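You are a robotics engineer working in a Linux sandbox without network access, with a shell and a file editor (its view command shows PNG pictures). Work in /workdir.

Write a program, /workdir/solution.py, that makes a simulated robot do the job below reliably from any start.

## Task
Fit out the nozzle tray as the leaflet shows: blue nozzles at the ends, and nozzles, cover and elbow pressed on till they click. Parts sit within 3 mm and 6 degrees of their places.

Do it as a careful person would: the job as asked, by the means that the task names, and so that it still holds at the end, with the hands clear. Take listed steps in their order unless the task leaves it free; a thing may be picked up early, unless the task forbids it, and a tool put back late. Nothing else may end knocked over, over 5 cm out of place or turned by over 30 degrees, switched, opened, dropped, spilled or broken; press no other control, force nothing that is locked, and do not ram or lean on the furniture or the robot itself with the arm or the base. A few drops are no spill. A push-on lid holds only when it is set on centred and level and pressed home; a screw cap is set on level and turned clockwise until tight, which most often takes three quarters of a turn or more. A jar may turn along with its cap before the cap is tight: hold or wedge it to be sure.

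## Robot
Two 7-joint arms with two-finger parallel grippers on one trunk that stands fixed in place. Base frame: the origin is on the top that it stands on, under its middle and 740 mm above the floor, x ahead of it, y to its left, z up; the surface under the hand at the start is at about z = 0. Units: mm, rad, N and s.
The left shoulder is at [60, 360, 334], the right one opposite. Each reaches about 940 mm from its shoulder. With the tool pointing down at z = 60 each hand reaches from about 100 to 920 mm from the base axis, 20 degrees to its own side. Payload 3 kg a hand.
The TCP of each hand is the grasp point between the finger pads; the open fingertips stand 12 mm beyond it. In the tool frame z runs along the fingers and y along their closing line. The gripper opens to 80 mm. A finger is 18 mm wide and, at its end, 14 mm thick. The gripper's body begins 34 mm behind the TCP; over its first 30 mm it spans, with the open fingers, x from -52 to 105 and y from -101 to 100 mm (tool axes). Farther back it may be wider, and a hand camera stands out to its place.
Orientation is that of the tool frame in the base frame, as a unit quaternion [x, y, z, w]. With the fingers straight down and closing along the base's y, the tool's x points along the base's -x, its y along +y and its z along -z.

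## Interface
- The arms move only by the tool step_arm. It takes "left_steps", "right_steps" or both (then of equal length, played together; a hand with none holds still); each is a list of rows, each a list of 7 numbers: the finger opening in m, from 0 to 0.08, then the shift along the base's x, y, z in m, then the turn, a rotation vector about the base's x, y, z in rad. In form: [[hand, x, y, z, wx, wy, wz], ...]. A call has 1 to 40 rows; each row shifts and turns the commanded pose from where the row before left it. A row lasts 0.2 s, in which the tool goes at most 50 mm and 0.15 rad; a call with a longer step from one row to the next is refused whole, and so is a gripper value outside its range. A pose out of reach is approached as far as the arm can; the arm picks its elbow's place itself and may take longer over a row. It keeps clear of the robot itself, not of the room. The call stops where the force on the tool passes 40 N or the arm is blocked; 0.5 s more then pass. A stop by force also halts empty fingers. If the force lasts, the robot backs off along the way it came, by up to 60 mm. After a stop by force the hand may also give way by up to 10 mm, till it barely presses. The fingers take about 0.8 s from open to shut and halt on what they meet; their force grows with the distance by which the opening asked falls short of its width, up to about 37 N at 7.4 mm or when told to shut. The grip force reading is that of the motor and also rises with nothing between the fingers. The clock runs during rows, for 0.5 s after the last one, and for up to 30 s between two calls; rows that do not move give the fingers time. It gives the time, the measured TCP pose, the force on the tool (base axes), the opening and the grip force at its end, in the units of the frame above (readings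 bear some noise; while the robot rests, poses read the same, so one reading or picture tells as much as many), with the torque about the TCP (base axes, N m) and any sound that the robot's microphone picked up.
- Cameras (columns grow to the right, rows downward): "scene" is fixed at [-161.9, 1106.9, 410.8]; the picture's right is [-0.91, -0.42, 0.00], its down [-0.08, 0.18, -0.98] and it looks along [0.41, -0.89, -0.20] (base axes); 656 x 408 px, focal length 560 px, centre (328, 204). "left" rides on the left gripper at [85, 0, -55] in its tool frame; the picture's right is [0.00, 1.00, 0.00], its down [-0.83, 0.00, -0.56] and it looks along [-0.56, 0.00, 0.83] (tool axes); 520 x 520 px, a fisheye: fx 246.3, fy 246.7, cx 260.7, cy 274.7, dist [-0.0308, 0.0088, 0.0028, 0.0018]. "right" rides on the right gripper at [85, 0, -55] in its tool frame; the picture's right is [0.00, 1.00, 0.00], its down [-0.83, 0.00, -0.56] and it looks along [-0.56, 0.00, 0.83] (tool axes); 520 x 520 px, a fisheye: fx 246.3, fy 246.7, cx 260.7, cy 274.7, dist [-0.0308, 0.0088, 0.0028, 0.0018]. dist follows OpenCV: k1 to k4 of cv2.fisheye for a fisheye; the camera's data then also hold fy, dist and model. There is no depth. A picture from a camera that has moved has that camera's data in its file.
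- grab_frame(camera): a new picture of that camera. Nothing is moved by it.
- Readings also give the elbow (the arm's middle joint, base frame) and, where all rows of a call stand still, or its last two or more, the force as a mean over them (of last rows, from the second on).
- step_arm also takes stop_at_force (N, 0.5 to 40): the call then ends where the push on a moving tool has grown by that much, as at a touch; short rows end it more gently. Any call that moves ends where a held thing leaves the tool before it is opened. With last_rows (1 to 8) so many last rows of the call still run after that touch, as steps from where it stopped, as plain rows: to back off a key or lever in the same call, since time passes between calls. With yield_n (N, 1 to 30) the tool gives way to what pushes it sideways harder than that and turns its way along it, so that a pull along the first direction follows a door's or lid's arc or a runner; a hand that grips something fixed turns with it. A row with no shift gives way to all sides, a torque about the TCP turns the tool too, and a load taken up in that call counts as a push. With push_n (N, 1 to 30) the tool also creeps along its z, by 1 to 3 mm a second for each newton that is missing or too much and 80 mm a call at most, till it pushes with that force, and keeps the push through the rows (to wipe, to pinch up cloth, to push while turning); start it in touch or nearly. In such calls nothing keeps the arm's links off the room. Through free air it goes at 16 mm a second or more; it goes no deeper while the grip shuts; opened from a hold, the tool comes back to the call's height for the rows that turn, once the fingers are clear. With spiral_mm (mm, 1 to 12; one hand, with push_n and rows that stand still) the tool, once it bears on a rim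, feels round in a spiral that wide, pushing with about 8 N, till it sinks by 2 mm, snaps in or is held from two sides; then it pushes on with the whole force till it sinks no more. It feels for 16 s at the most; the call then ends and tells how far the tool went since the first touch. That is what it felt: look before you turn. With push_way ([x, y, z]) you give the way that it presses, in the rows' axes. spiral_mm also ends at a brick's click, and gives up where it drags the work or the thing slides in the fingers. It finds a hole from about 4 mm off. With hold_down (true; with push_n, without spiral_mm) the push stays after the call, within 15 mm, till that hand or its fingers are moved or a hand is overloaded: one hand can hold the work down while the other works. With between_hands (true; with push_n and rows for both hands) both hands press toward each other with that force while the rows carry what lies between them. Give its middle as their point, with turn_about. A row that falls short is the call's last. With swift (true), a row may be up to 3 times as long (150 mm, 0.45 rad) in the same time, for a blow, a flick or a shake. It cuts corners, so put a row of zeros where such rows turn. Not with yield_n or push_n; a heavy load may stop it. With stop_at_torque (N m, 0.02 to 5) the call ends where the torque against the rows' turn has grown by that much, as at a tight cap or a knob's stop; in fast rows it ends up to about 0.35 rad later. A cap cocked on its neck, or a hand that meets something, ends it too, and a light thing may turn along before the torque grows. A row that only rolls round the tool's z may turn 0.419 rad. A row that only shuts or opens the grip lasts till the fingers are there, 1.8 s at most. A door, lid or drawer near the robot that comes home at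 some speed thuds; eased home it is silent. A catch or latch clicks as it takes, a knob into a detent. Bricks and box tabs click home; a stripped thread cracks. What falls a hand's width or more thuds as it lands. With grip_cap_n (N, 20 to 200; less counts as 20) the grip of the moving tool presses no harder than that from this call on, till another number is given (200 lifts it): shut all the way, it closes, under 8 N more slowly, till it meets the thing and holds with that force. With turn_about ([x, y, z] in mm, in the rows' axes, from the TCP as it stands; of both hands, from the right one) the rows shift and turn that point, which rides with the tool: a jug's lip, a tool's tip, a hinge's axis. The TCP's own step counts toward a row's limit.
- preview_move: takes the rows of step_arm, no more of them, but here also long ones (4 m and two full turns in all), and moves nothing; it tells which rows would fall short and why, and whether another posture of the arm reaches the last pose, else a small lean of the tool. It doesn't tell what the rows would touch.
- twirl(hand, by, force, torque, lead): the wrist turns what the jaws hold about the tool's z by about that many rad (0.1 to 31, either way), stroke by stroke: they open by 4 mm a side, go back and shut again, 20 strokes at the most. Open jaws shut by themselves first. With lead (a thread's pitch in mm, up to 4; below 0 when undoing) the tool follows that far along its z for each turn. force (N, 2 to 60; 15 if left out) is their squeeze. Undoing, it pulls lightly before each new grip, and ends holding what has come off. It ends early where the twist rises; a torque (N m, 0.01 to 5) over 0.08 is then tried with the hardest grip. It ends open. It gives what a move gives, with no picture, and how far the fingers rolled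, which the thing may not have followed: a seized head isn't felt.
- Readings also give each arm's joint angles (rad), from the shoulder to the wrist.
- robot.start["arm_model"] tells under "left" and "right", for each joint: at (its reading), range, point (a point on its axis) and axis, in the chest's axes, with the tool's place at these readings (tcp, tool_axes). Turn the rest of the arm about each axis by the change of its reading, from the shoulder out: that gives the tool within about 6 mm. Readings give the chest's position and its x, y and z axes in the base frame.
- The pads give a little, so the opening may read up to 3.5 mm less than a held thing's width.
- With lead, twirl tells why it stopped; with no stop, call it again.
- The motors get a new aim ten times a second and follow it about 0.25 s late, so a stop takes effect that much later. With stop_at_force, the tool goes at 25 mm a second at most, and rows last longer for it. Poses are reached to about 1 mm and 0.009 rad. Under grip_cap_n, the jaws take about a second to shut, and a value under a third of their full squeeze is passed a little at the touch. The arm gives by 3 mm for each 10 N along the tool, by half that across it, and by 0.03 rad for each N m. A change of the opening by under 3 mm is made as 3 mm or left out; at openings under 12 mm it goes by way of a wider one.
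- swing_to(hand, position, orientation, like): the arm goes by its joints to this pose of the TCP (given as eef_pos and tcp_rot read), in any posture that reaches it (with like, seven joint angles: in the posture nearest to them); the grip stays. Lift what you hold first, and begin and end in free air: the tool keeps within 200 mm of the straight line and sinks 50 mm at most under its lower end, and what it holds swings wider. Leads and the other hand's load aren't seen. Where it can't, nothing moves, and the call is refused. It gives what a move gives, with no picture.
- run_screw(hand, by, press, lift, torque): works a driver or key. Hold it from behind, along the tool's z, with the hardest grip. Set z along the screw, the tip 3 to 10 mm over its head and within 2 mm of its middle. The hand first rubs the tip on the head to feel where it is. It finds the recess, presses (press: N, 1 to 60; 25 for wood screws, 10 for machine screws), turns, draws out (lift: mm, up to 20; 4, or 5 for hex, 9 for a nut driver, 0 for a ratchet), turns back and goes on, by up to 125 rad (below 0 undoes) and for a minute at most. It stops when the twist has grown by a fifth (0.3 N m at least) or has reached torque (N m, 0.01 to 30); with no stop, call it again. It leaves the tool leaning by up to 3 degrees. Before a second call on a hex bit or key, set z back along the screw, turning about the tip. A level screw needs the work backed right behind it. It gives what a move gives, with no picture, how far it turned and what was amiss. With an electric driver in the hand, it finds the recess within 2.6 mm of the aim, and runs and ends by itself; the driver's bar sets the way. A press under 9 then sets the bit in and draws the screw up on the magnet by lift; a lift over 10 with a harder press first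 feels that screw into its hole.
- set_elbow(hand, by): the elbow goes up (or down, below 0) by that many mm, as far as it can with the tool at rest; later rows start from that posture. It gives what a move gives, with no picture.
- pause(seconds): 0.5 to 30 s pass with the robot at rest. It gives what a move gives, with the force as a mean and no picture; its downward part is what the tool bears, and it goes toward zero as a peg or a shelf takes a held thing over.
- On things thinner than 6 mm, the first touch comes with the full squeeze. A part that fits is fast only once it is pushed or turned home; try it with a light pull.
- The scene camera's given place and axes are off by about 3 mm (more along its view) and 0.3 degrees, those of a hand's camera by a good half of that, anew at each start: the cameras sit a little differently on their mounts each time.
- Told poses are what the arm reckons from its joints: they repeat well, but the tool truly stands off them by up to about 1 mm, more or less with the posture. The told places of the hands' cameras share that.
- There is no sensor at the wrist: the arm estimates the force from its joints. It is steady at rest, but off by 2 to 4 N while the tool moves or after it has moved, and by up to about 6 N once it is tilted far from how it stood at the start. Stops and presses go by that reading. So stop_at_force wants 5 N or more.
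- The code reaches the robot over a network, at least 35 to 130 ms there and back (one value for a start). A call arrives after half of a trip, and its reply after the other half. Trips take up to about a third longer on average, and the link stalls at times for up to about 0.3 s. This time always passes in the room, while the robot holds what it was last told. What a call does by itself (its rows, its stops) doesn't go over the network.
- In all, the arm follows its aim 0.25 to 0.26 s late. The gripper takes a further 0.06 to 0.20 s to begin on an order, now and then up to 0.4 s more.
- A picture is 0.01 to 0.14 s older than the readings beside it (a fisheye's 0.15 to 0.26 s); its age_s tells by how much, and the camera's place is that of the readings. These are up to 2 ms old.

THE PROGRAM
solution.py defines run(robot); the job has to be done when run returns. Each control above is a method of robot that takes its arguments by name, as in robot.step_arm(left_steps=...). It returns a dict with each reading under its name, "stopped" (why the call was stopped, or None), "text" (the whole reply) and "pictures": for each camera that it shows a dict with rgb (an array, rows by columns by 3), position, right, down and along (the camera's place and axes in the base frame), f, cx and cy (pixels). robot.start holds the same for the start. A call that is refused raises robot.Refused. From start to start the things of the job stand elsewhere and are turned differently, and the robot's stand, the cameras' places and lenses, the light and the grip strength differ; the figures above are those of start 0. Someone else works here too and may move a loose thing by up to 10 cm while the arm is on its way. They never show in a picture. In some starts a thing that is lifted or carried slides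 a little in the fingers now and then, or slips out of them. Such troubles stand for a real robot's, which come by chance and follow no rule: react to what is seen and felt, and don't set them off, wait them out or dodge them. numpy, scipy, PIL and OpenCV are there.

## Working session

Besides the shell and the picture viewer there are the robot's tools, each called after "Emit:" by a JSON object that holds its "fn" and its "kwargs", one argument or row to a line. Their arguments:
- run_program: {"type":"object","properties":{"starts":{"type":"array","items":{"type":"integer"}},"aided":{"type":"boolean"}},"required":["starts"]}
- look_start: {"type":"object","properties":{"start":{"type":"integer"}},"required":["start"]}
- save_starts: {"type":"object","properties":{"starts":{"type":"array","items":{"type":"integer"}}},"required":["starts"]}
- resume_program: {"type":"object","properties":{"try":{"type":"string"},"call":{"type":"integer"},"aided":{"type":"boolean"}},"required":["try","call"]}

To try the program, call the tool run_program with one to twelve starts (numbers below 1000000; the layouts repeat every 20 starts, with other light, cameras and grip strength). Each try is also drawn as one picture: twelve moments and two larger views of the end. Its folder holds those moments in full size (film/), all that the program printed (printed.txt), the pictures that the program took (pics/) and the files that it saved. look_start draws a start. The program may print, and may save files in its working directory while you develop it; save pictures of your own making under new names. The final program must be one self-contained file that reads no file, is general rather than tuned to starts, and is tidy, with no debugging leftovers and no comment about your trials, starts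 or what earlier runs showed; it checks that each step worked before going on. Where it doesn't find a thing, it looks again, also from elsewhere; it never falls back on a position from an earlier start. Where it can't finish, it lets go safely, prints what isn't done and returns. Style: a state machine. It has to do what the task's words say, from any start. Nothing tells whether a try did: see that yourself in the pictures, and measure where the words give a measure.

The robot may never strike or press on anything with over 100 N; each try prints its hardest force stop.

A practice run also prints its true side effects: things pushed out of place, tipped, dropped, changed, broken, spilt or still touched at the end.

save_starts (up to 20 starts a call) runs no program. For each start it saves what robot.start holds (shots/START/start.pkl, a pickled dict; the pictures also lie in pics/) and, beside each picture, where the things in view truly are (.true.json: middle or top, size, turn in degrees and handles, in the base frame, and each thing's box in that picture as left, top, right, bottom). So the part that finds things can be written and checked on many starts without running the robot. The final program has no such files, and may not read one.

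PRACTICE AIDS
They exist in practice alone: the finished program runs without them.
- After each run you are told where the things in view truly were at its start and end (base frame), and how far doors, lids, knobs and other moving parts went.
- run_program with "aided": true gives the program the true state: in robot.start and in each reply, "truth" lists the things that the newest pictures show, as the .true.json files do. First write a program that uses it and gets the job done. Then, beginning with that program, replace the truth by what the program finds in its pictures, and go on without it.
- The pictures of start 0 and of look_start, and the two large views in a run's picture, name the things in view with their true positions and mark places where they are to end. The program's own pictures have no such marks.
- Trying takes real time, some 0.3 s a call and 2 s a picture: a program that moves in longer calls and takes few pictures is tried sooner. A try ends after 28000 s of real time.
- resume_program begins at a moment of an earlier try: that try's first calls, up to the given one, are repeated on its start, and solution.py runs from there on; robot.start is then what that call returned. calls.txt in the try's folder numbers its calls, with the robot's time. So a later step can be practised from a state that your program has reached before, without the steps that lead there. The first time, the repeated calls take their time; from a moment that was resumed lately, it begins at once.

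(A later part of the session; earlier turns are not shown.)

```bash
cd /workdir; cat src/50_arm.py src/55_plan.py
```

```text
# ---------------------------------------------------------------- the arms

ROW_SHIFT, ROW_TURN = 45.0, 0.14
REACH = (296, 778)
ROLL_SPAN = 156
TRAVEL_HEIGHT = 122.0
GIVE = 0.3
SCATTER = np.r_[0.8, 0.8, 0.8, 0.006, 0.006, 0.006]


class Trouble(Exception):
    """A step did not go as planned."""


def rows_between(A, B, step=ROW_SHIFT):
    return max(np.linalg.norm((B - A)[:3, 3]) / step, np.linalg.norm(rotation_between(A, B)) / ROW_TURN)


def lean_of(T):
    """The rotation vector by which the tool leans out of the upright."""
    return unit(np.cross(-EZ, T[:3, 2])) * np.radians(angle(-EZ, T[:3, 2]))


def yaw_of(T):
    return heading(-Rotation.from_rotvec(-lean_of(T)).apply(T[:3, 0]))


def upright(T):
    return pointing_down(T[:3, 3], yaw_of(T))


class Arm:
    """One arm with its gripper and camera. Poses are kept in the frame in which its camera's place is told."""

    def __init__(self, robot, side, readings):
        self.robot, self.side, self.readings = robot, side, readings
        self.sign = 1 if side == "left" else -1
        self.shoulder = np.array([60.0, self.sign * 360.0, 334.0])
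        self.home = pointing_down((330, self.sign * 600, 300), 0)
        self.opening, self.mount, self.biases, self.unreached = 80.0, None, [], []
        self.clicks = 0
        self.aim = self.take(robot.start).tool

    @property
    def gap(self):
        return self.readings[self.side + "_finger_gap"]

    @property
    def bias(self):
        return np.median(self.biases[-5:], axis=0)

    @property
    def measured(self):
        return pose(self.readings[self.side + "_eef_pos"] + self.bias,
                    Rotation.from_quat(self.readings[self.side + "_tcp_rot"]).as_matrix())

    def take(self, reply):
        view = View(reply["pictures"][self.side], self.gap)
        if self.mount is None and self.gap > 70:
            self.mount = calibrate_mount(view)
        if self.mount is not None:
            view.set_mount(self.mount)
        self.biases.append(view.tool[:3, 3] - self.readings[self.side + "_eef_pos"])
        return view

    def look(self):
        return self.take(self.robot.grab_frame(camera=self.side))

    def polar(self, T):
        """A pose as azimuth, radius, height, roll and lean about the shoulder, where the roll has no jump."""
        d = T[:3, 3] - self.shoulder
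        roll = wrap(yaw_of(T) - heading(d) + 45 * self.sign)
        return np.r_[heading(d), np.hypot(*d[:2]), T[2, 3], roll, lean_of(T)[:2]]

    def from_polar(self, q):
        azimuth, radius, z, roll = q[:4]
        p = self.shoulder + radius * turn(EZ, azimuth)[:3, 0]
        return twist([p[0], p[1], z, q[4], q[5], 0]) @ pointing_down((0, 0, 0), roll + azimuth - 45 * self.sign)

    def stretch(self, p):
        """0 where the wrist stands easily over p, growing toward the arm's limits, and infinite beyond them."""
        radius = np.hypot(*(p - self.shoulder)[:2])
        return max(0, REACH[0] + 45 - radius, radius - REACH[1] + 25) / 15 if REACH[0] <= radius <= REACH[1] else np.inf

    def strain(self, T):
        """The same for a pose, with the wrist's roll."""
        roll = abs(self.polar(T)[3])
        if roll > ROLL_SPAN or any(rows_between(T, U, 15) < 2 for U in self.unreached):
            return np.inf
        return self.stretch(apply(T, (0, 0, -200))) + roll / 400 + max(0, roll - 125) / 15

    def reaches(self, T):
        return self.strain(T) < np.inf

    def follow(self, path, opening=None, **options):
        """Run through the poses, one a row. A stop or a row that falls short ends it and is told in the reply."""
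        self.opening = self.opening if opening is None else opening
        for first in range(0, len(path), 40):
            poses = [self.aim] + path[first:first + 40]
            rows = [[self.opening / 1000, *(B[:3, 3] - A[:3, 3]) / 1000, *rotation_between(A, B)]
                    for A, B in zip(poses, poses[1:])]
            reply = self.robot.step_arm(**{self.side + "_steps": np.array(rows).tolist()}, **options)
            self.readings.update(reply)
            self.aim = poses[-1]
            self.clicks += any(sound in str(reply.get("heard")) for sound in ("snap", "click"))
            reply["halted"] = reply["stopped"] or ("out of reach" if "out of reach" in reply["text"] else None)
            if reply["halted"] == "out of reach":
                self.unreached.append(path[-1])
            if reply["halted"] and "row's line" in reply["halted"]:
                way = unit(poses[-1][:3, 3] - poses[0][:3, 3])
                self.aim = pose(way * (way @ (self.measured - poses[-1])[:3, 3])) @ poses[-1]
            elif reply["halted"]:
                self.aim = self.measured
            if reply["halted"]:
                break
        return reply

    def line(self, goal, step=ROW_SHIFT, start=None):
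        start = self.aim if start is None else start
        n = int(np.ceil(rows_between(start, goal, step) - 1e-6))
        return [blend(start, goal, (i + 1) / n) for i in range(n)]

    def sweep(self, start, goal):
        """A straight way that keeps off the shoulder, with the wrist rolling the way its joint allows."""
        a, b = self.polar(start), self.polar(goal)

        def at(s):
            q, d = a + s * (b - a), blend(start, goal, s)[:3, 3] - self.shoulder
            return self.from_polar([heading(d), max(np.hypot(*d[:2]), min(q[1], REACH[0] + 15)), *q[2:]])

        n = 1
        while True:
            path = [at(s) for s in np.linspace(0, 1, n + 1)]
            longest = max(rows_between(A, B) for A, B in zip(path, path[1:]))
            if longest <= 1:
                return path[1:]
            n = int(n * longest) + 1

    def settle(self):
        """Bring the aim in line with the resting tool, but for the arm's scatter; tells how far apart they were."""
        miss = np.r_[(self.measured - self.aim)[:3, 3], rotation_between(self.aim, self.measured)]
        drift = twist(miss - 0.7 * np.clip(miss, -SCATTER, SCATTER))
        self.aim = pose(self.aim[:3, 3] + drift[:3, 3], drift[:3, :3] @ self.aim[:3, :3])
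        return np.linalg.norm(miss[:3])

    def slide(self, path, opening=None, **options):
        """Follow a path, maybe in light touch with something, and come to rest at its end."""
        halted = self.follow(path + (path[-1:] or [self.aim]), opening, **options)["halted"]
        if halted:
            raise Trouble(f"the {self.side} arm was halted: {halted}")

    def go(self, path, opening=None):
        """Follow a path through free air and make sure that its end is reached."""
        goal = path[-1] if path else self.aim
        for _ in range(2):
            self.slide(path, opening)
            if self.settle() < 2.5:
                return
            path = self.line(goal)
        self.unreached.append(goal)
        raise Trouble(f"the {self.side} arm falls short")

    def move(self, goal, opening=None, step=ROW_SHIFT):
        self.go(self.line(goal, step), opening)

    def travel(self, goal, opening=None, limit=np.inf):
        """Rise, draw back behind the limit in x, swing round the shoulder, and come forward and down on the goal."""
        high = [at_height(T, max(T[2, 3], TRAVEL_HEIGHT)) for T in (self.aim, goal)]
        back = [shift(min(0, limit + 0.5 * (T[2, 3] - TRAVEL_HEIGHT) - T[0, 3])) @ T for T in high]
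        self.go(self.line(high[0]) + self.line(back[0], start=high[0]) + self.sweep(*back)
                + self.line(high[1], start=back[1]) + self.line(goal, start=high[1]), opening)

    @property
    def at_home(self):
        return rows_between(self.aim, self.home) < 0.2

    @property
    def askew(self):
        """Whether the upper arm or the forearm has rolled far out of the plain posture."""
        return np.abs(self.readings[self.side + "_joint angles"])[[2, 4]].max() > 1.15

    def swing(self, goal, like=None):
        """Go by the joints, through free air, into a posture like the given one; by default the plain one."""
        azimuth, _, _, roll = self.polar(goal)[:4]
        plain = [np.radians(-self.sign * azimuth), 0, 0, 2.4, 0, 0.9, np.radians(self.sign * roll - 45)]
        reply = self.robot.swing_to(hand=self.side, position=(goal[:3, 3] - self.bias).tolist(), like=like or plain,
                                    orientation=Rotation.from_matrix(goal[:3, :3]).as_quat().tolist())
        self.readings.update(reply)
        self.aim = self.measured if reply["stopped"] else goal
        if reply["stopped"]:
            raise Trouble(f"the {self.side} arm was halted: {reply['stopped']}")

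    def feel(self, goal, force=8, step=2):
        """Go slowly toward the goal and stop at a touch; tells how far short of it the tool is."""
        halted = self.follow(self.line(goal, step) + [goal], stop_at_force=force)["halted"]
        short = np.linalg.norm((self.measured - goal)[:3, 3])
        if halted == "out of reach" or not halted and short > 5:
            self.aim = self.measured
            self.unreached.append(goal)
            raise Trouble(f"the {self.side} arm falls short")
        return short if halted else 0.0

    def push(self, force, lowest, wring=0.0, skid=np.inf):
        """Press down by steps, wringing to and fro by some degrees, then ease off.

        It ends at a click, at that force, at that lowest height, or where the tool skids so far without sinking.
        """
        pressing, clicks, start = 0.0, self.clicks, self.measured
        for _ in range(16):
            moved = (self.measured - start)[:3, 3]
            skidded = np.hypot(*moved[:2]) + moved[2] > skid
            if self.clicks > clicks or pressing > force or self.measured[2, 3] < lowest or skidded:
                break
            reply = self.follow([raised(self.aim, -0.5 * i) @ turn(EZ, wring * way)
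                                 for i, way in enumerate((1, 0, -1, 0), 1)])
            pressing = reply[self.side + "_ft_force"][2]
            if reply["halted"]:
                break
        self.follow([raised(self.aim, GIVE * max(0, pressing - 4))])

    def grip(self, opening):
        self.follow([self.aim], opening)
        return self.gap

# ---------------------------------------------------------------- choosing grips and poses by their cost

RELEASE = 4.5
HAND_OVER_COST, LAY_DOWN_COST = 1.0, 7.0
MIDDLE = np.array([410.0, 0.0, 135.0])

Choice = namedtuple("Choice", "cost pose")
Way = namedtuple("Way", "cost tool width makeshift")
Grip = namedtuple("Grip", "cost arm tool opening width makeshift room")
NO_CHOICE, NO_GRIP = Choice(np.inf, None), Grip(np.inf, None, None, 0, 0, False, -np.inf)


def cheapest(choices):
    return min(choices, key=lambda choice: choice.cost, default=NO_CHOICE)


def tightness(room):
    return 3 * max(0.0, 3.5 - room)


def ways_to_take(thing):
    """The ways to take a thing from above by its top or square to its axis."""
    kind, T = thing.kind, thing.T
    if thing.upright:
        if angle(T[:3, 2], EZ) < 6:
            T = level(T)
        for yaw, lean in product([t for t in kind.turns if t < 180], (0, 15, -15)):
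            for grip in kind.top_grips(lean):
                yield Way(abs(lean) / 3, T @ turn(EZ, yaw) @ grip, kind.top[1], False)
        return
    yaw, deep = heading(T[:3, 2]), kind.width / 2 - 2
    for (along, width), flip, lean, bite in product(kind.sides, (0, 180), (0, 15, -15, -30), (deep, 0.6 * deep)):
        tool = pointing_down(apply(T, (0, 0, along)), yaw + flip) @ turn(EY, lean) @ shift(z=bite - TIP)
        yield Way(abs(lean) / 15 + (bite < deep) + (width == kind.width), tool, width, False)


def ways_to_pinch(thing):
    """Makeshift ways to shift a lying thing: the pads meet two of its outermost points that face each other."""
    P = apply(thing.T, thing.kind.shape.surface(1.2))
    for yaw, lean, clearance, x in product(range(0, 180, 10), (0, 15, -15), (2, 5), np.arange(-20, 20.1, 2.5)):
        spot = (*thing.middle[:2], P[:, 2].min() + clearance + abs(lean) / 6)
        tips = pointing_down(spot, yaw) @ shift(x) @ turn(EY, lean)
        Q = apply(inverse(tips), P)
        between = Q[(np.abs(Q[:, 0]) < 10.5) & (Q[:, 2] < 0.5)]
        well_in = between[(np.abs(between[:, 0]) < 6.5) & (between[:, 2] < -2)]
        if len(well_in):
            low, high = between[:, 1].min(), between[:, 1].max()
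            one, other = well_in[well_in[:, 1] < low + 0.25], well_in[well_in[:, 1] > high - 0.25]
            slant = np.linalg.norm((one[:, None] - other)[..., ::2], axis=-1).min(initial=np.inf) / (high - low + 0.1)
            if slant < 0.4:
                cost = LAY_DOWN_COST + 6 * slant + abs(x) / 6 + clearance / 5 + abs(lean) / 8
                for flip in (0, 180):
                    yield Way(cost, tips @ shift(0, (low + high) / 2, -TIP) @ turn(EZ, flip), high - low, True)


class Planner:
    """Chooses how to take, pass on, lay down and fit a part. A hold is a part's pose in its holder's tool frame."""

    def __init__(self, scene, arms):
        self.scene, self.arms = scene, arms
        self.chance = np.random.default_rng(0)

    def other(self, arm):
        return self.arms[self.arms[0] is arm]

    def picking(self, step, thing, variety=0.0):
        """The best grip on a thing, counting what has to follow from it; variety brings other grips into play."""
        ways = [*ways_to_take(thing), *([] if thing.upright else ways_to_pinch(thing))]
        ways = [way._replace(cost=way.cost + variety * self.chance.random()) for way in ways]
        best = NO_GRIP
        for way, (margin, extra) in product(sorted(ways, key=lambda way: way.cost), ((12, 0), (7, 1))):
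            costs = [(way.cost + extra + arm.strain(way.tool), arm) for arm in self.arms]
            if min(cost for cost, _ in costs) < best.cost:
                room = self.scene.room(way.tool, way.width + margin)
                for cost, arm in costs:
                    cost += tightness(room)
                    if cost < best.cost and not way.makeshift:
                        cost += self.sequel(step, thing, arm, way)
                    grip = Grip(cost, arm, way.tool, way.width + margin, way.width, way.makeshift, room)
                    best = cheapest([best, grip])
        return best

    def sequel(self, step, thing, arm, way):
        """What it costs to go on from a grip: by fitting, by a hand-over or by laying the thing down."""
        hold = inverse(way.tool) @ thing.T
        if thing.kind is not step.kind:
            return LAY_DOWN_COST
        return min(cheapest(self.seatings(step, arm, hold)).cost, self.taking(step, arm, hold, way.width).cost,
                   LAY_DOWN_COST)

    def seatings(self, step, arm, hold):
        """The turns about the seat's axis in which this arm can reach to fit the part."""
        if angle(hold[:3, 2], -EZ) < 28:
            for turned in (turn(EZ, yaw) for yaw in step.kind.turns):
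                strain = arm.strain(self.scene.seat(step) @ turned @ inverse(hold))
                if strain < np.inf:
                    yield Choice(strain, turned)

    def fitting(self, step, arm, hold):
        """Of those turns, the one that leaves the fingers most room to open and the camera a sight of the seat."""
        seat, choices = self.scene.seat(step), []
        for cost, turned in self.seatings(step, arm, hold):
            tool = seat @ turned @ inverse(hold)
            spot, eye = apply(inverse(self.scene.kit), [seat[:3, 3], raised(tool @ MOUNT, 12)[:3, 3]])
            cost += tightness(self.scene.room(tool, step.kind.top[1] + RELEASE)) / 3
            choices.append(Choice(cost + 0.4 * TRAY.hides(spot[None] + EZ, eye, 0)[0], turned))
        return cheapest(choices)

    @staticmethod
    def meeting(giver, hold):
        """Where the giver holds a part out, with its top toward the other arm and half upright."""
        lean = angle(hold[:3, 2], -EZ) - 45
        return pointing_down(MIDDLE + 60 * giver.sign * EY, -90 * giver.sign) @ turn(EY, -lean)

    def taking(self, step, giver, hold, width):
        """The top grip in which the other hand best takes the part over."""
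        choices, taker = [], self.other(giver)
        if hold[0, 2] < -0.7 and angle(hold[:3, 2], -EZ) < 112:
            for grip in step.kind.top_grips():
                room = hand_shape(width).distance(apply(hold @ grip, hand_points(step.kind.top[1] + 12))).min()
                if room > 1.5:
                    cost = HAND_OVER_COST + abs(yaw_of(self.meeting(giver, hold) @ hold @ grip)) / 600
                    cost += tightness(room) + cheapest(self.seatings(step, taker, inverse(grip))).cost
                    choices.append(Choice(cost, grip))
        return cheapest(choices)

    def laying(self, kind, arm, hold, rest):
        """A free place on the board, handy for both arms, for a part that rests with the tilt of pose rest."""
        kit, choices = self.scene.kit, []
        rest = pose(R=rest[:3, :3])
        rest = raised(rest, BOARD_TOP - apply(rest, kind.points)[:, 2].min())
        outline = apply(rest, kind.points[::3])
        wanted = 12 if kind.plate else 32
        spots = apply(kit, [(x, y, 0) for x in range(-320, 321, 20) for y in range(70, 211, 20)])
        for spot, yaw in product(spots[self.scene.spacing(spots + 20 * EZ) > wanted / 2 + 8], ROUND):
            T = pose(spot) @ turn(EZ, yaw) @ rest
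            cost = np.linalg.norm((spot - MIDDLE)[:2]) / 100 + min(30, sum(a.stretch(spot) for a in self.arms))
            if angle(T[:3, 2], EZ) > 45:
                cost += max(0, abs(heading(T[:3, 2])) - 30) / 10
            choices.append(Choice(cost, T))
        best = NO_CHOICE
        for cost, T in sorted(choices, key=lambda choice: choice.cost):
            if cost >= best.cost:
                break
            P = apply(T @ inverse(rest), outline)
            inner = apply(inverse(kit), P)
            if np.all((BOARD.lo + 12 < inner)[:, :2] & (inner < BOARD.hi - 12)[:, :2]):
                cost += arm.strain(T @ inverse(hold))
                if cost < best.cost:
                    cost += max(0, wanted - self.scene.spacing(P).min()) * 8 / wanted
                    best = cheapest([best, Choice(cost + tightness(self.scene.room(T @ inverse(hold), 45)), T)])
        return best

    def viewing(self, arm, p, yaw, heights, thing=None):
        """A pose of the tool from which its camera looks down on point p and, if one is given, on all of a thing."""
        choices = []
        for z, turned, back in product(heights, range(-180, 180, 30), (60, 30, 0)):
            T = pointing_down((p[0], p[1], z), yaw + turned) @ shift(-back)
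            choices.append(Choice((z - heights[0]) / 20 + abs(turned) / 45 + (60 - back) / 30 + arm.strain(T), T))
        for choice in sorted(choices, key=lambda choice: choice.cost):
            if choice.cost < np.inf and (thing is None or thing.shows_from(choice.pose)):
                if self.scene.kit is None or self.scene.room(choice.pose, 80) > 12:
                    return choice
        return NO_CHOICE
```

```bash
cd /workdir; cat src/20_models.py src/25_kit.py src/45_find.py src/47_scene.py; cat dev/trace.py dev/tr.sh dev/resume.sh dev/build.sh
```

```text
# ---------------------------------------------------------------- the gripper, in its tool frame

TIP = 12.0


def fingers(gap):
    solids = []
    for side in (1, -1):
        for half_width, inner, outer, z0, z1 in ((9, 0, 14.5, -5.5, TIP), (9.5, 8, 18, -10, -5.5),
                                                 (10, 11, 21.5, -15, -10), (10.5, 13, 26.5, -34, -15)):
            solids.append(Box((-half_width, side * (gap / 2 + inner), z0), (half_width, side * (gap / 2 + outer), z1)))
    return solids


HAND_BODY = [Box((-21, -101, -50), (21, 101, -34)), Box((-27, -102, -65), (27, 102, -50)),
             Box((-32, -102, -102), (32, 102, -65)), Box((-52, -23, -82), (-20, 23, -39)),
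             Rod((0, 0, -100), (0, 0, -215), 47), Box((-36, 0, -150), (36, 90, -108))]
HAND_CAMERA = [Box((70, -18, -82), (107, 18, -42)), Box((30, -8, -95), (80, 8, -60))]


def hand_shape(gap):
    return Shape(fingers(gap) + HAND_BODY + HAND_CAMERA)


@lru_cache(None)
def hand_points(gap):
    return np.vstack([Shape(fingers(gap)).surface(3.5), Shape(HAND_BODY + HAND_CAMERA).surface(14)])


def pointing_down(p, yaw):
    """The tool upright at p; at yaw 0 its camera is on the robot's side."""
    return pose(p) @ turn(EZ, yaw) @ turn(EY, 180)


def pad_marks(gap):
    """The edges of the two black finger pads, as the hand's own camera sees them."""
    marks = []
    for side in (1, -1):
        for a, b in (((8.75, 9.35, -2.5), (8.75, 9.16, 9)), ((5, 8.3, -5.5), (-6, 8.3, -5.5)),
                     ((8.75, 3.5, 12.44), (8.75, 7.5, 12.44)), ((-8.75, 3, -5.5), (-8.75, 7, -5.5))):
            marks.append(Line(*[(x, side * (gap / 2 + y), z) for x, y, z in (a, b)]))
    return Shape([], marks, step=0.7)

# ---------------------------------------------------------------- the kit
# The kit's frame lies on the table under the tray's middle; x runs along the tray to the robot's right.

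HOLES = (-124, -80, -36, 36, 80, 124)
BOARD_TOP, TRAY_FLOOR, LINER_TOP, RIM, COVER_TOP, BOSS_TOP = 12, 30, 34, 58, 62, 77

TRAY = Shape([Box((-150, -31, BOARD_TOP), (150, 31, TRAY_FLOOR))]
             + [Box((-150, s * 28, TRAY_FLOOR), (150, s * 31, RIM)) for s in (1, -1)]
             + [Box((s * 147, -31, TRAY_FLOOR), (s * 150, 31, RIM)) for s in (1, -1)],
             rectangle(300, 62, RIM) + rectangle(294, 56, RIM), step=4)
TRAY_HOLES = [Ring((x, 0, TRAY_FLOOR), 4.1) for x in HOLES]
BOARD = Box((-380, -75, -5), (380, 245, BOARD_TOP))
LABEL = Box((-61, -71, BOARD_TOP - 1), (61, -57, BOARD_TOP))
RACK, STAND = Box((-335, 77, 0), (-65, 103, 25)), Box((215, 70, 0), (245, 100, 25))
RAILS = [Box((x - 4, 155, 0), (x + 4, 225, 20)) for x in (-290, -90)]
CLAMPS = ([Box((x - 15, s * 31, 0), (x + 15, s * 44, 32)) for x in (-125, 0, 125) for s in (1, -1)]
          + [Box((s * 150, -20, 0), (s * 163, 20, 32)) for s in (1, -1)])
SOCKETS = [(-310 + 44 * i, 90) for i in range(6)] + [(230, 85)] + [(x, 0) for x in HOLES]
FIXTURES = Shape(TRAY.solids + [RACK, STAND] + RAILS + CLAMPS)
KIT = Shape(FIXTURES.solids + [BOARD],
            rectangle(300, 62, RIM) + [Ring((x, y, 25), 4.5) for x, y in SOCKETS[:6]]
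            + rectangle(760, 320, BOARD_TOP, (0, 85)), step=6)

LEAFLET_WIDTH, LEAFLET_HEIGHT, LEAFLET_LEAN = 420, 297, 27
LEAFLET = Shape([Box((-LEAFLET_WIDTH / 2, 0, 0), (LEAFLET_WIDTH / 2, 120, LEAFLET_HEIGHT))])

# Each part has its origin on its axis, in the face by which it bears on its seat or, for the plates, in the top face.
NOZZLE = Shape([Rod((0, 0, 0), (0, 0, 18), 8, fillet=0.6), Rod((0, 0, -12), (0, 0, 4), 4, fillet=1.7)],
               [Ring((0, 0, 18), 2.75)], step=1)
CONE = Shape([Rod((0, 0, 0), (0, 0, 16), 14), Rod((0, 0, 16), (0, 0, 22), 14, 0.5)], [Ring((0, 0, 0), 7.3)])
ELBOW = Shape([Rod((0, 0, 0), (0, 0, 21.8), 8.9), Rod((0, 0, 21.8), (0, 0, 24), 8.9, 7.2),
               Rod((0, 0, -12), (0, 0, 4), 5.85, fillet=1.8), Rod((0, 0, 15.5), (21, 0, 15.5), 5.5),
               Nut((20.2, 0, 15.5), (28.8, 0, 15.5), 6.4)], step=1)
LINER_PLATE, COVER_PLATE = Box((-146, -27, -4), (146, 27, 0)), Box((-150, -31, -4), (150, 31, 0))
LINER = Shape([LINER_PLATE, Rod((0, 0, 0), (0, 0, 16), 6.8)], [LINER_PLATE] + [Ring((x, 0, 0), 5) for x in HOLES], 3)
COVER = Shape([COVER_PLATE, Box((-146, -27.5, -10), (146, 27.5, -4)), Rod((0, 0, 0), (0, 0, 15), 12)],
              [COVER_PLATE, Ring((0, 0, 15), 6.3)], 3)


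class Kind:
    """A sort of thing.

    paint: the materials it looks like.
    rests: the ways it can rest on level ground, each a pose with the turns about the vertical worth trying.
    turns: the turns about its own axis that leave it the same.
    top, sides: where on its axis it is gripped from its top and from its side, each with its width there.
    """

    def __init__(self, name, shape, paint, width, rests, turns, top=None, sides=()):
        self.name, self.shape, self.paint, self.width, self.rests = name, shape, paint, width, rests
        self.turns, self.top, self.sides = turns, top, sides
        self.plate = width > 50
        self.least_area = 5000 if self.plate else 0.3 * width ** 2
        self.points = shape.surface(5 if self.plate else 2.5)

    def top_grips(self, lean=0):
        """The tool's poses, in the thing's frame, in which it is held for fitting."""
        return [pointing_down((0, 0, self.top[0]), yaw + 90 * self.plate) @ turn(EY, lean) for yaw in (0, 180)]


def lying(height, middle, roll=0):
    return shift(z=height) @ turn(EY, 90) @ turn(EZ, 90 + roll) @ shift(*np.negative(middle))


ROUND, HALF_ROUND = range(0, 360, 15), range(0, 180, 3)
WHITE_NOZZLE, BLUE_NOZZLE = (
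    Kind(name, NOZZLE, paint, 16, [(lying(8, (0, 0, 6)), ROUND), (shift(), [0])], ROUND, (20, 16), [(-12, 8), (-3, 16)])
    for name, paint in (("white nozzle", {"white": 1, "cover": 0.7}), ("blue nozzle", {"blue": 1})))
SPLASH_CONE = Kind("cone", CONE, {"red": 1}, 28, [(shift(), [0]), (lying(14, (0, 0, 9)), ROUND)], ROUND,
                   (20.5, 28), [(0, 28), (4, 28), (8, 28), (12, 28)])
FEED_ELBOW = Kind("elbow", ELBOW, {"brass": 1}, 18,
                  [(lying(9, (5, 0, 11), 5), ROUND), (lying(9, (5, 0, 11), 175), ROUND), (shift(), ROUND)], [0],
                  (22, 18), [(-11.5, 12), (-2, 18)])
TRAY_LINER = Kind("liner", LINER, {"liner": 1}, 54, [(shift(z=12), HALF_ROUND), (shift(z=4), HALF_ROUND)], [0, 180],
                  (16, 13.6))
TRAY_COVER = Kind("cover", COVER, {"cover": 1, "white": 0.5}, 62, [(shift(z=10), HALF_ROUND)], [0, 180], (16, 24))
EMPTY_TRAY = Kind("tray", Shape(TRAY.solids, TRAY.drawn + TRAY_HOLES, 4), {}, 62, [], [0, 180])
PARTS = (TRAY_LINER, TRAY_COVER, SPLASH_CONE, FEED_ELBOW, BLUE_NOZZLE, WHITE_NOZZLE)
LEVELS = {EMPTY_TRAY: 0, TRAY_LINER: LINER_TOP, TRAY_COVER: COVER_TOP}

# The leaflet's steps: the part, what it goes on, its seat there, how deep it goes in, how near its seat it has
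# surely passed the last rim, whether it clicks, and by how many degrees it is wrung to keep it from jamming.
Step = namedtuple("Step", "kind base seat depth caught clicks wring")
STEPS = ([Step(TRAY_LINER, EMPTY_TRAY, shift(z=LINER_TOP), RIM - TRAY_FLOOR, 4, False, 0)]
         + [Step(WHITE_NOZZLE, TRAY_LINER, shift(x), 12, 6.3, True, 0) for x in HOLES[1:-1]]
         + [Step(BLUE_NOZZLE, TRAY_LINER, shift(x), 12, 6.3, True, 0) for x in (HOLES[0], HOLES[-1])]
         + [Step(SPLASH_CONE, TRAY_LINER, shift(), 16, 13.5, False, 7.5),
            Step(TRAY_COVER, EMPTY_TRAY, shift(z=COVER_TOP), 6, 3.5, True, 0),
            Step(FEED_ELBOW, TRAY_COVER, shift(z=BOSS_TOP - COVER_TOP), 12, 5, True, 0)])

# ---------------------------------------------------------------- finding things by colour and silhouette

# Mean and spread of each material in log(r / b), log(r b / g g) and log brightness, after white balance.
MATERIALS = {
    "wood": ((0.50, -0.12, -0.28), (0.11, 0.04, 0.30)),
    "rack": ((0.66, -0.10, -0.45), (0.13, 0.05, 0.35)),
    "shade": ((0.80, -0.18, -1.30), (0.25, 0.10, 0.40)),
    "table": ((-0.11, -0.07, -0.27), (0.05, 0.03, 0.20)),
    "liner": ((-0.17, 0.0, -0.38), (0.05, 0.03, 0.22)),
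    "cover": ((-0.03, -0.04, -0.02), (0.045, 0.03, 0.14)),
    "white": ((0.06, -0.03, 0.10), (0.09, 0.035, 0.30)),
    "dark": ((-0.03, 0.0, -1.6), (0.20, 0.12, 0.45)),
    "blue": ((-1.0, -0.04, -0.5), (0.25, 0.12, 0.45)),
    "red": ((1.15, 0.34, -0.5), (0.25, 0.10, 0.40)),
    "brass": ((0.95, -0.55, -0.7), (0.25, 0.18, 0.45)),
}
PLAN_HEIGHT = 20.0


def material_shares(rgb):
    r, g, b = np.moveaxis(np.log(np.maximum(rgb, 0) + 0.02), -1, 0)
    feature = np.stack([r - b, r + b - 2 * g, (r + g + b) / 3], -1)
    odds = {name: (1 + (((feature - np.float32(mean)) / np.float32(spread)) ** 2).sum(-1) / 6) ** -4.5
            / np.float32(np.prod(spread)) for name, (mean, spread) in MATERIALS.items()}
    total = sum(odds.values())
    return {name: value / total for name, value in odds.items()}


def disc(size):
    return cv2.getStructuringElement(cv2.MORPH_ELLIPSE, (int(size) | 1,) * 2)


class Plan:
    """A view thrown on a level plane, a pixel a millimetre, with the share of each material in each pixel."""

    def __init__(self, view):
        self.view = view
        half = int(min(1.6 * (view.eye[2] - PLAN_HEIGHT), 440))
        self.corner = view.eye[:2] - half
        x, y = np.meshgrid(*[np.arange(2 * half, dtype=np.float32)] * 2)
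        self.points = np.stack([x + self.corner[0], y + self.corner[1], np.full_like(x, PLAN_HEIGHT)], -1)
        self.valid = in_sight(view.tool, self.points)
        self.rgb = cv2.GaussianBlur(view.sample(view.project(self.points)), (0, 0), 0.6)
        self.shares = material_shares(self.rgb)

    def pixels(self, P):
        eye = self.view.eye
        scale = (eye[2] - PLAN_HEIGHT) / np.maximum(eye[2] - P[..., 2:], 5)
        return eye[:2] + (P[..., :2] - eye[:2]) * scale - self.corner

    def point(self, pixel, z):
        eye = self.view.eye
        return np.r_[eye[:2] + (pixel + self.corner - eye[:2]) * (eye[2] - z) / (eye[2] - PLAN_HEIGHT), z]

    def silhouette(self, shape, T, origin=(0, 0), size=None, scale=1.0):
        mask = np.zeros(self.valid.shape if size is None else (size, size), np.uint8)
        for corners in shape.corners:
            hull = cv2.convexHull(((self.pixels(apply(T, corners)) - origin) * scale * 16).astype(np.int32))
            cv2.fillConvexPoly(mask, hull, 255, cv2.LINE_AA, 4)
        return mask > 180

    def likeness(self, kind):
        """How much each pixel looks like the kind; for small things, beyond what its wider surroundings do."""
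        like = sum(weight * self.shares[name] for name, weight in kind.paint.items())
        if not kind.plate:
            wide = cv2.morphologyEx(cv2.blur(like, (3, 3)), cv2.MORPH_OPEN, np.ones((2 * kind.width + 3,) * 2))
            like = np.maximum(like - wide, 0) / np.maximum(1 - wide, 0.25)
        return like * self.valid

    def match(self, kind, like, pixel, search, poses):
        """Slide the silhouettes of the poses about the pixel; gives (overlap, pose) for each, the best first."""
        scale, radius = (0.4, 210) if kind.plate else (1.0, 45)
        size, wide = int(2 * radius * scale), int(2 * (radius + search) * scale)
        warp = np.c_[np.eye(2), radius + search - pixel] * scale
        window = cv2.warpAffine(cv2.blur(like, (int(1 / scale) | 1,) * 2), warp, (wide, wide))
        scored = []
        for T in poses:
            inside = self.silhouette(kind.shape, T, pixel - radius, size, scale).astype(np.float32)
            band = cv2.dilate(inside, disc(11)) - cv2.dilate(inside, disc(3))
            overlap = (cv2.matchTemplate(window, inside, cv2.TM_CCORR)
                       / (cv2.matchTemplate(window, band, cv2.TM_CCORR) + inside.sum() + 1))
            _, best, _, at = cv2.minMaxLoc(overlap)
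            moved = self.point(self.pixels(T[:3, 3]) + np.array(at) / scale - search, T[2, 3])
            scored.append((best, pose(moved, T[:3, :3])))
        return sorted(scored, key=lambda item: -item[0])


class Thing:
    """A thing of some kind at a pose, with the view in which it was last found."""

    def __init__(self, kind, T, view=None, score=1.0):
        self.kind, self.T, self.view, self.score = kind, T, view, score

    @property
    def middle(self):
        return apply(self.T, self.kind.points.mean(0))

    @property
    def merit(self):
        return self.score - np.linalg.norm(self.view.eye - self.middle) / 1000

    def shows_from(self, tool):
        return in_sight(tool, apply(self.T, self.kind.points)).mean() > 0.9

    @property
    def upright(self):
        return angle(self.T[:3, 2], EZ) < 35


def blobs(like, kind):
    """The largest patches that look like the kind: their middle pixel, how far to search from it, and their mask."""
    solid = cv2.morphologyEx((cv2.blur(like, (3, 3)) > 0.35).astype(np.uint8), cv2.MORPH_OPEN, disc(0.35 * kind.width))
    _, labels, boxes, centres = cv2.connectedComponentsWithStats(solid)
    for label in 1 + np.argsort(-boxes[1:, 4])[:4 if kind.plate else 14]:
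        search = int(np.clip(boxes[label, 2:4].max() / 2, 10, 120 if kind.plate else 25))
        if boxes[label, 4] > kind.least_area:
            yield centres[label], search, labels == label


def find_things(plan, kind, poses_at, taken, blockers):
    """The things of a kind that a plan shows outside the taken pixels; poses_at(pixel) tells how they could rest."""
    like = plan.likeness(kind) * ~taken
    sigma = (4, 4, 6, 3, 3, 3) if kind.plate else (2, 2, 1, 2, 2, 8)
    found = []
    for pixel, search, blob in blobs(like, kind):
        while (like * blob).sum() > kind.least_area:
            things = []
            for overlap, T in distinct(plan.match(kind, like, pixel, search, poses_at(pixel)), 1 if kind.plate else 3):
                fit = fit_edges(kind.shape, T, [(plan.view, blockers)], sigma)
                things.append(Thing(kind, fit.T, plan.view, (overlap + fit.support) / 2))
            best = max(things, key=lambda thing: thing.score, default=None)
            if best is None or best.score < (0.6 if kind.plate else 0.48):
                break
            found.append(best)
            like = like * ~cv2.dilate(plan.silhouette(kind.shape, best.T).astype(np.uint8), disc(5)).astype(bool)
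    return sorted(found, key=lambda thing: -thing.score)


def distinct(matches, most):
    """The best matches that are good enough and differ in how they are turned; the best upright one is among them."""
    kept = []
    for overlap, T in matches:
        if overlap > max(0.3, matches[0][0] - 0.15):
            first_upright = T[2, 2] > 0.5 and all(other[2, 2] < 0.5 for _, other in kept)
            new = all(np.linalg.norm(rotation_between(T, other)) > 0.6 for _, other in kept)
            if first_upright or new and len(kept) < most:
                kept.append((overlap, T))
    return kept


def find_kit(views):
    """The kit's frame: first from the wooden board with the dark tray on it, then from the edges of both."""
    cell, half = 4.0, 120
    x, y = np.meshgrid(cell * np.arange(-half, 175 + half), cell * np.arange(-125 - half, 125 + half))
< truncated lines 289-294 >
...      seen += in_sight(view.tool, P)
    wood, best = np.float32(total / np.maximum(seen, 1)), (-np.inf, None)
    window = P[:2 * half, :2 * half] - P[half, half] * (1, 1, 0)
    for yaw in range(-130, -49, 2):
        Q = apply(turn(EZ, -yaw), window)
        outside = BOARD.distance(Q)
        pattern = 2.0 * ((outside <= 0) & (TRAY.distance(Q) > 0)) - (outside < 30)
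        _, score, _, (i, j) = cv2.minMaxLoc(cv2.matchTemplate(wood, np.float32(pattern), cv2.TM_CCORR))
        best = max(best, (score, pose(P[j + half, i + half] * (1, 1, 0)) @ turn(EZ, yaw)), key=lambda item: item[0])
    sights = [(view, own_hand(view)) for view in views]
    T = search_edges(KIT, best[1], sights, (9, 9, 0, 0, 0, 2), (1.5, 1.5, 1, 1, 1, 0.4))
    fit = fit_edges(KIT, T, sights, (4, 4, 0, 0, 0, 2))
    return fit.T if fit.support > 0.35 else None


def find_leaflet(views, kit):
    """The leaflet's foot: the line behind the board along which the table gives way to bright paper."""
    x, y = np.meshgrid(np.arange(-520, 521, 4.0), np.arange(BOARD.hi[1] + 4, BOARD.hi[1] + 160))
    P = apply(kit, np.stack([x, y, np.ones_like(x)], -1))
    total, seen = np.zeros(x.shape), np.zeros(x.shape)
    for view in views:
        near, far = (view.sample(view.project(P + k * kit[:3, 1]))[..., 0] for k in (-4, 4))
        total += in_sight(view.tool, P) * np.clip(np.log(np.abs(far) + 0.02) - np.log(np.abs(near) + 0.02), 0, 0.6)
        seen += in_sight(view.tool, P)
    step, best = np.float32(total / np.maximum(seen, 1)), (0.12, None)
    for yaw in np.arange(-12, 12.1, 0.5):
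        along = np.arange(-LEAFLET_WIDTH // 8, LEAFLET_WIDTH // 8 + 1)
        rise = np.round(4 * along * np.tan(np.radians(yaw))).astype(int)
        score = np.mean([np.roll(step, (-j, -i), (0, 1)) for i, j in zip(along, rise)], axis=0)
        at = np.unravel_index(score.argmax(), score.shape)
        best = max(best, (score[at], kit @ shift(x[at], y[at]) @ turn(EZ, yaw)), key=lambda item: item[0])
    return None if best[1] is None else best[1] @ turn(EX, -LEAFLET_LEAN)

# ---------------------------------------------------------------- what stands where

class Scene:
    """The kit, the leaflet, the loose parts and those that are fitted."""

    def __init__(self):
        self.kit, self.leaflet, self.tray, self.loose, self.fitted = None, None, None, [], []

    def set_up(self, views):
        self.kit = find_kit(views)
        if self.kit is not None:
            self.leaflet, self.tray = find_leaflet(views, self.kit), Thing(EMPTY_TRAY, self.kit)

    def grounds(self, without=None):
        """The level faces that a thing can rest on, as (box, pose)."""
        faces = [(box, self.kit) for box in (BOARD, RACK, STAND, TRAY.solids[0])]
        plates = [t for t in self.loose + self.fitted if t.kind.plate and t.kind is not without]
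        return faces + [(t.kind.shape.solids[0], t.T) for t in plates]

    def ground(self, p, without=None):
        heights = [0.0]
        for box, T in self.grounds(without):
            q = apply(inverse(T), p)
            if np.all((box.lo < q)[:2] & (q < box.hi)[:2]):
                heights.append(apply(T, (q[0], q[1], box.hi[2]))[2])
        return max(heights)

    def resting_poses(self, plan, kind, pixel):
        """How a thing seen at the pixel could rest: on the lowest ground that this line of sight allows."""
        if kind.plate:
            p = plan.point(pixel, BOARD_TOP + 10) - 10 * EZ
            return [pose(p) @ turn(EZ, yaw) @ rest for rest, yaws in kind.rests for yaw in yaws]
        poses = []
        for rest, yaws in kind.rests:
            height = apply(rest, kind.points.mean(0))[2]
            if apply(rest, kind.points)[:, 2].min() < -2:
                sockets = [apply(self.kit, (x, y, 0)) for x, y in SOCKETS]
                places = [p + self.ground(p) * EZ for p in sockets]
                places = [p for p in places if np.linalg.norm(plan.pixels(p + height * EZ) - pixel) < 14]
            else:
                z = 0.0
                while self.ground(plan.point(pixel, z + height)) > z + 1.5:
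                    z += 1
                places = [plan.point(pixel, z + height) - height * EZ]
                places[0][2] = max(self.ground(places[0]), z - 2) if z else 0.0
            poses += [pose(p) @ turn(EZ, yaw) @ rest for p in places for yaw in yaws]
        return poses

    def blockers(self, without=None):
        """What can hide a thing's edges."""
        things = [(t.kind.shape, t.T) for t in [self.tray] + self.fitted if t is not without]
        return things + [(Shape([RACK, STAND]), self.kit)]

    def taken(self, plan, kind):
        """The pixels that belong to something else than a loose thing of this kind."""
        taken = ~plan.valid
        if self.leaflet is not None:
            eye, P = apply(inverse(self.leaflet), plan.view.eye), apply(inverse(self.leaflet), plan.points)
            crossing = eye[0] + (P[..., 0] - eye[0]) * eye[1] / np.minimum(eye[1] - P[..., 1], -1e-6)
            taken |= (P[..., 1] > -1) & (np.abs(crossing) < LEAFLET_WIDTH / 2 + 25)
        known = [(t.kind.shape, t.T) for t in self.fitted if kind.plate or not t.kind.plate]
        if kind.plate:
            known.append((TRAY, self.kit))
        else:
            known.append((Shape([LABEL]), self.kit))
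            known += [(Shape(t.kind.shape.solids[-1:]), t.T) for t in self.loose + self.fitted if t.kind.plate]
        for shape, T in known:
            taken |= cv2.dilate(plan.silhouette(shape, T).astype(np.uint8), disc(5)).astype(bool)
        return taken

    def base(self, step):
        return next(t for t in [self.tray] + self.fitted if t.kind is step.base)

    def seat(self, step):
        return self.base(step).T @ step.seat

    def spacing(self, P, without=None):
        """How far each point is from all that stands on the board and the table."""
        solids = [(FIXTURES, self.kit)] + [(t.kind.shape, t.T) for t in self.loose + self.fitted if t is not without]
        solids += [(LEAFLET, self.leaflet)] if self.leaflet is not None else []
        return np.min([shape.distance(apply(inverse(T), P)) for shape, T in solids], axis=0)

    def over_ground(self, P):
        return np.minimum(P[..., 2], BOARD.distance(apply(inverse(self.kit), P)))

    def room(self, tool, gap):
        """How near the hand comes to anything; its height over the ground counts 2 mm more."""
        P = apply(tool, hand_points(round(gap)))
        return min(self.spacing(P).min(), self.over_ground(P + 2 * EZ).min())

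    def update(self, plan, kinds=PARTS):
        """Take in a plan: forget the loose things that it shows to be gone, and note those that it shows."""
        view = plan.view
        for kind in kinds:
            like = plan.likeness(kind)
            for old in [t for t in self.loose if t.kind is kind and t.shows_from(view.tool)]:
                if angle(view.eye - old.middle, EZ) < 40 and like[plan.silhouette(kind.shape, old.T)].mean() < 0.2:
                    self.loose.remove(old)
            for new in find_things(plan, kind, lambda pixel: self.resting_poses(plan, kind, pixel),
                                   self.taken(plan, kind), self.blockers() + own_hand(view)):
                same = [t for t in self.loose if t.kind is kind
                        and np.linalg.norm(t.middle - new.middle) < (150 if kind.plate else 14)]
                firm = [(t.kind.shape, t.T) for t in self.loose + self.fitted if t.kind.plate and t not in same]
                firm += [(FIXTURES, self.kit)] + ([(LEAFLET, self.leaflet)] if self.leaflet is not None else [])
                if not new.shows_from(view.tool) or any(shape.distance(apply(inverse(T), new.middle)) < 1 for shape, T in firm):
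                    continue
                if all(new.merit > t.merit - (0 if t.view is view else 0.1) for t in same):
                    self.loose = [t for t in self.loose if t not in same] + [new]


# ======== dev tracing
import pickle, time, sys
_LOG=[]; _OUT=open('trace.txt','w'); _TRUTH=[None]; _JOB=[None]
def tp(*a): print(*a,file=_OUT,flush=True)
def _f(T):
    return f"{np.round(T[:3,3],1)} r{np.round(np.degrees(Rotation.from_matrix(T[:3,:3]).as_rotvec()),1)}"
def _wrap_state(name):
    f=getattr(Job,name)
    def g(self):
        t=time.process_time(); tp(f"== {name} [{self.steps[0].kind.name if self.steps else ''}] t={self.left.readings['time_s']} call={_CALLS[0]}")
        _snap(self,name)
        if self.left.readings['time_s']>1700 and name not in('finish','lay_down'): print('WATCHDOG'); return None
        try: r=f(self)
        except Exception as e: tp('   !!',type(e).__name__,e); raise
        finally: _dump()
        if name in('choose','inspect','make_room') and self.grip and self.grip.arm and self.part:
            g_=self.grip; tp(f"   part {self.part.middle.round(1)} up={self.part.upright} sc={self.part.score:.2f} grip {g_.arm.side} cost {g_.cost:.1f}{' M'*g_.makeshift} w{g_.width:.1f} o{g_.opening:.0f} at {g_.tool[:3,3].round(1)} yaw {yaw_of(g_.tool):.0f} lean {angle(g_.tool[:3,2],-EZ):.0f} room {self.scene.room(g_.tool,g_.opening):.1f} cpu {time.process_time()-t:.1f}")
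        return r
    g.__name__=name; setattr(Job,name,g)
for _n in 'survey choose search inspect make_room approach pick route hand_over lay_down present slip_in insert press check recover finish'.split(): _wrap_state(_n)
_CALLS=[0]; _SAVED=[0]
def _dump():
    with open('views.pkl','ab') as f:
        while _LOG: pickle.dump(_LOG.pop(0),f)
_take=Arm.take
def take(self,reply):
    v=_take(self,reply); v.index=_SAVED[0]; _SAVED[0]+=1; j=_JOB[0]
    _LOG.append(dict(side=self.side,pic=reply['pictures'][self.side],gap=self.gap,mount=self.mount,truth=reply.get('truth'),label=sys._getframe(2).f_code.co_name,
        hold=None if not j or j.holder is None else j.hold.copy(),part=None if not j or not j.part else (j.part.kind.name,j.part.T.copy()),
        kit=j and j.scene.kit,leaflet=j and j.scene.leaflet,tray=j and j.scene.tray and j.scene.tray.T,loose=j and [(t.kind.name,t.T,t.score) for t in j.scene.loose],fitted=j and [(t.kind.name,t.T) for t in j.scene.fitted]))
    _TRUTH[0]=reply.get('truth'); tp(f"   view {v.index} {self.side} {_LOG[-1]['label']} tool {v.tool[:3,3].round(1)} aimerr {(v.tool-self.aim)[:3,3].round(1) if hasattr(self,'aim') else ''}")
    return v
Arm.take=take
_fit=fit_edges
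_NM={id(NOZZLE):'drip',id(CONE):'cone',id(ELBOW):'elbow',id(LINER):'liner',id(COVER):'cover',id(EMPTY_TRAY.shape):'nozzle tray'}
def fit_edges(shape,T,*a,**k):
    r=_fit(shape,T,*a,**k); who=sys._getframe(1).f_code.co_name
    if who not in('find_things','calibrate_mount'):
        s=''
        if _TRUTH[0] and id(shape) in _NM:
            P=shape.surface(10); c=apply(r.T,(P.min(0)+P.max(0))/2); c=c if shape is not ELBOW else apply(r.T,(10,0,6))
            ts=[t for t in _TRUTH[0] if _NM[id(shape)] in t['name']]
            if ts:
                t=min(ts,key=lambda t:np.linalg.norm(c-t['centre'])); s=f" ERR {(c-t['centre']).round(1)} tilt {angle(r.T[:3,2],EZ):.1f}/{t['tilt']} yaw {heading(r.T[:3,0]):.1f}/{t['yaw']}"
        tp(f"   fit {who} {_NM.get(id(shape))} sup {r.support:.2f} at {r.T[:3,3].round(1)} d {(r.T-T)[:3,3].round(1)}{s}")
    return r
_fih=Job.find_in_hand
def find_in_hand(self,view):
    old=self.hold; _fih(self,view); d=self.hold@inverse(old); tp('   hold',self.hold[:3,3].round(1),'change',(self.hold-old)[:3,3].round(1),np.degrees(rotation_between(old,self.hold)).round(1))
Job.find_in_hand=find_in_hand
_follow=Arm.follow
def follow(self,path,opening=None,**o):
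    r=_follow(self,path,opening,**o); who=sys._getframe(1).f_code.co_name
    if who=='slide': tp(f"   joints {self.side} {self.aim[:3,3].round(0)} yaw {yaw_of(self.aim):.0f} lean {angle(self.aim[:3,2],-EZ):.0f} {np.round(r[self.side+'_joint angles'],1)}")
    if who!='slide' or r['halted'] or r.get('heard'):
        tp(f"   {who} {self.side} {o or ''} at {self.measured[:3,3].round(1)} goal {path[-1][:3,3].round(1)} F {r[self.side+'_ft_force']} gap {self.gap} {r.get('heard') or ''} {(r['halted'] or '').split('hand): ')[-1][:50]}", [l for l in r['text'].splitlines() if 'first touch' in l] if 'spiral_mm' in o else '')
    return r
Arm.follow=follow
_swing=Arm.swing
def swing(self,goal,like=None):
    b=np.round(self.readings[self.side+'_joint angles'],1); _swing(self,goal,like); tp(f"   swing {self.side} {b} -> {np.round(self.readings[self.side+'_joint angles'],1)} err {(self.measured-goal)[:3,3].round(1)}")
Arm.swing=swing
class _Counting:
    def __init__(s,r): s.r=r; s.start=r.start; s.Refused=r.Refused
    def __getattr__(s,n):
        _CALLS[0]+=1; return getattr(s.r,n)
import io,base64,types
_FIXED=list(PARTS)+[EMPTY_TRAY]+list(STEPS)
class _P(pickle.Pickler):
    def persistent_id(s,o):
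        for i,x in enumerate(_FIXED):
            if o is x: return str(i)
        if isinstance(o,_Counting): return 'robot'
        if isinstance(o,dict) and 'rgb' in o: return 'none'
        if isinstance(o,np.ndarray) and o.size>100000: return 'none'
        if isinstance(o,type) and globals().get(o.__name__) is o and o.__module__==__name__: return 'c'+o.__name__
def _snap(j,name):
    b=io.BytesIO(); _P(b).dump((name,j,_SAVED[0]))
    with open('snaps.txt','a') as f: print(_CALLS[0],name,base64.b64encode(b.getvalue()).decode(),file=f)
RESUME=None
Rod.fillet=0.0
def run(robot):
    global MOST_TROUBLES; MOST_TROUBLES=DEV_TROUBLES
    np.set_printoptions(suppress=True); r=_Counting(robot)
    if RESUME:
        class U(pickle.Unpickler):
            def persistent_load(s,i): return r if i=='robot' else None if i=='none' else globals()[i[1:]] if i[0]=='c' else _FIXED[int(i)]
        name,j,_SAVED[0]=U(io.BytesIO(base64.b64decode(RESUME[1]))).load(); _CALLS[0]=RESUME[0]; _SAVED[0]=0
        for k,v in vars(Job(r) if 0 else j).items(): pass
        _JOB[0]=j; first=getattr(j,name)
        if 'experiment' in globals(): experiment(j); _dump(); return
        real=j.survey; j.survey=lambda:(j.__dict__.pop('survey'),first)[1]
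    else: j=Job(r)
    _JOB[0]=j; j.run(); _dump(); tp('END',j.left.readings['time_s'],[s.kind.name for s in j.steps])
DEV_TROUBLES=5
#!/bin/bash
# usage: tr.sh RUN [from-pattern]  short trace
grep -v "   slide .* gap [0-9.]* *$\|   joints\|view \|== route\|   grip \|   hold" /workdir/runs/$1*/trace.txt | sed 's/{.stop_at_force.: [0-9]*}//; s/the force on the tool changed by as much as was as/TOUCH/; s/  */ /g; s/\[ /[/g' | cut -c1-190
#!/bin/bash
# usage: resume.sh RUN CALL [STATE] [extra.py]
cd /workdir; L=$(grep "^$2 $3" runs/$1*/snaps.txt | head -1); set -- "$1" "$2" "$3" "$4"
echo "RESUME=($2,'$(echo $L | cut -d' ' -f3)')" > /tmp/res.py; echo "resume at $(echo $L | cut -d' ' -f1,2)"
dev/build.sh dev/trace.py /tmp/res.py $4
#!/bin/bash
# usage: build.sh [extra files...]  -> solution.py
cd /workdir; cat src/*.py "$@" > solution.py; python -m py_compile solution.py
```

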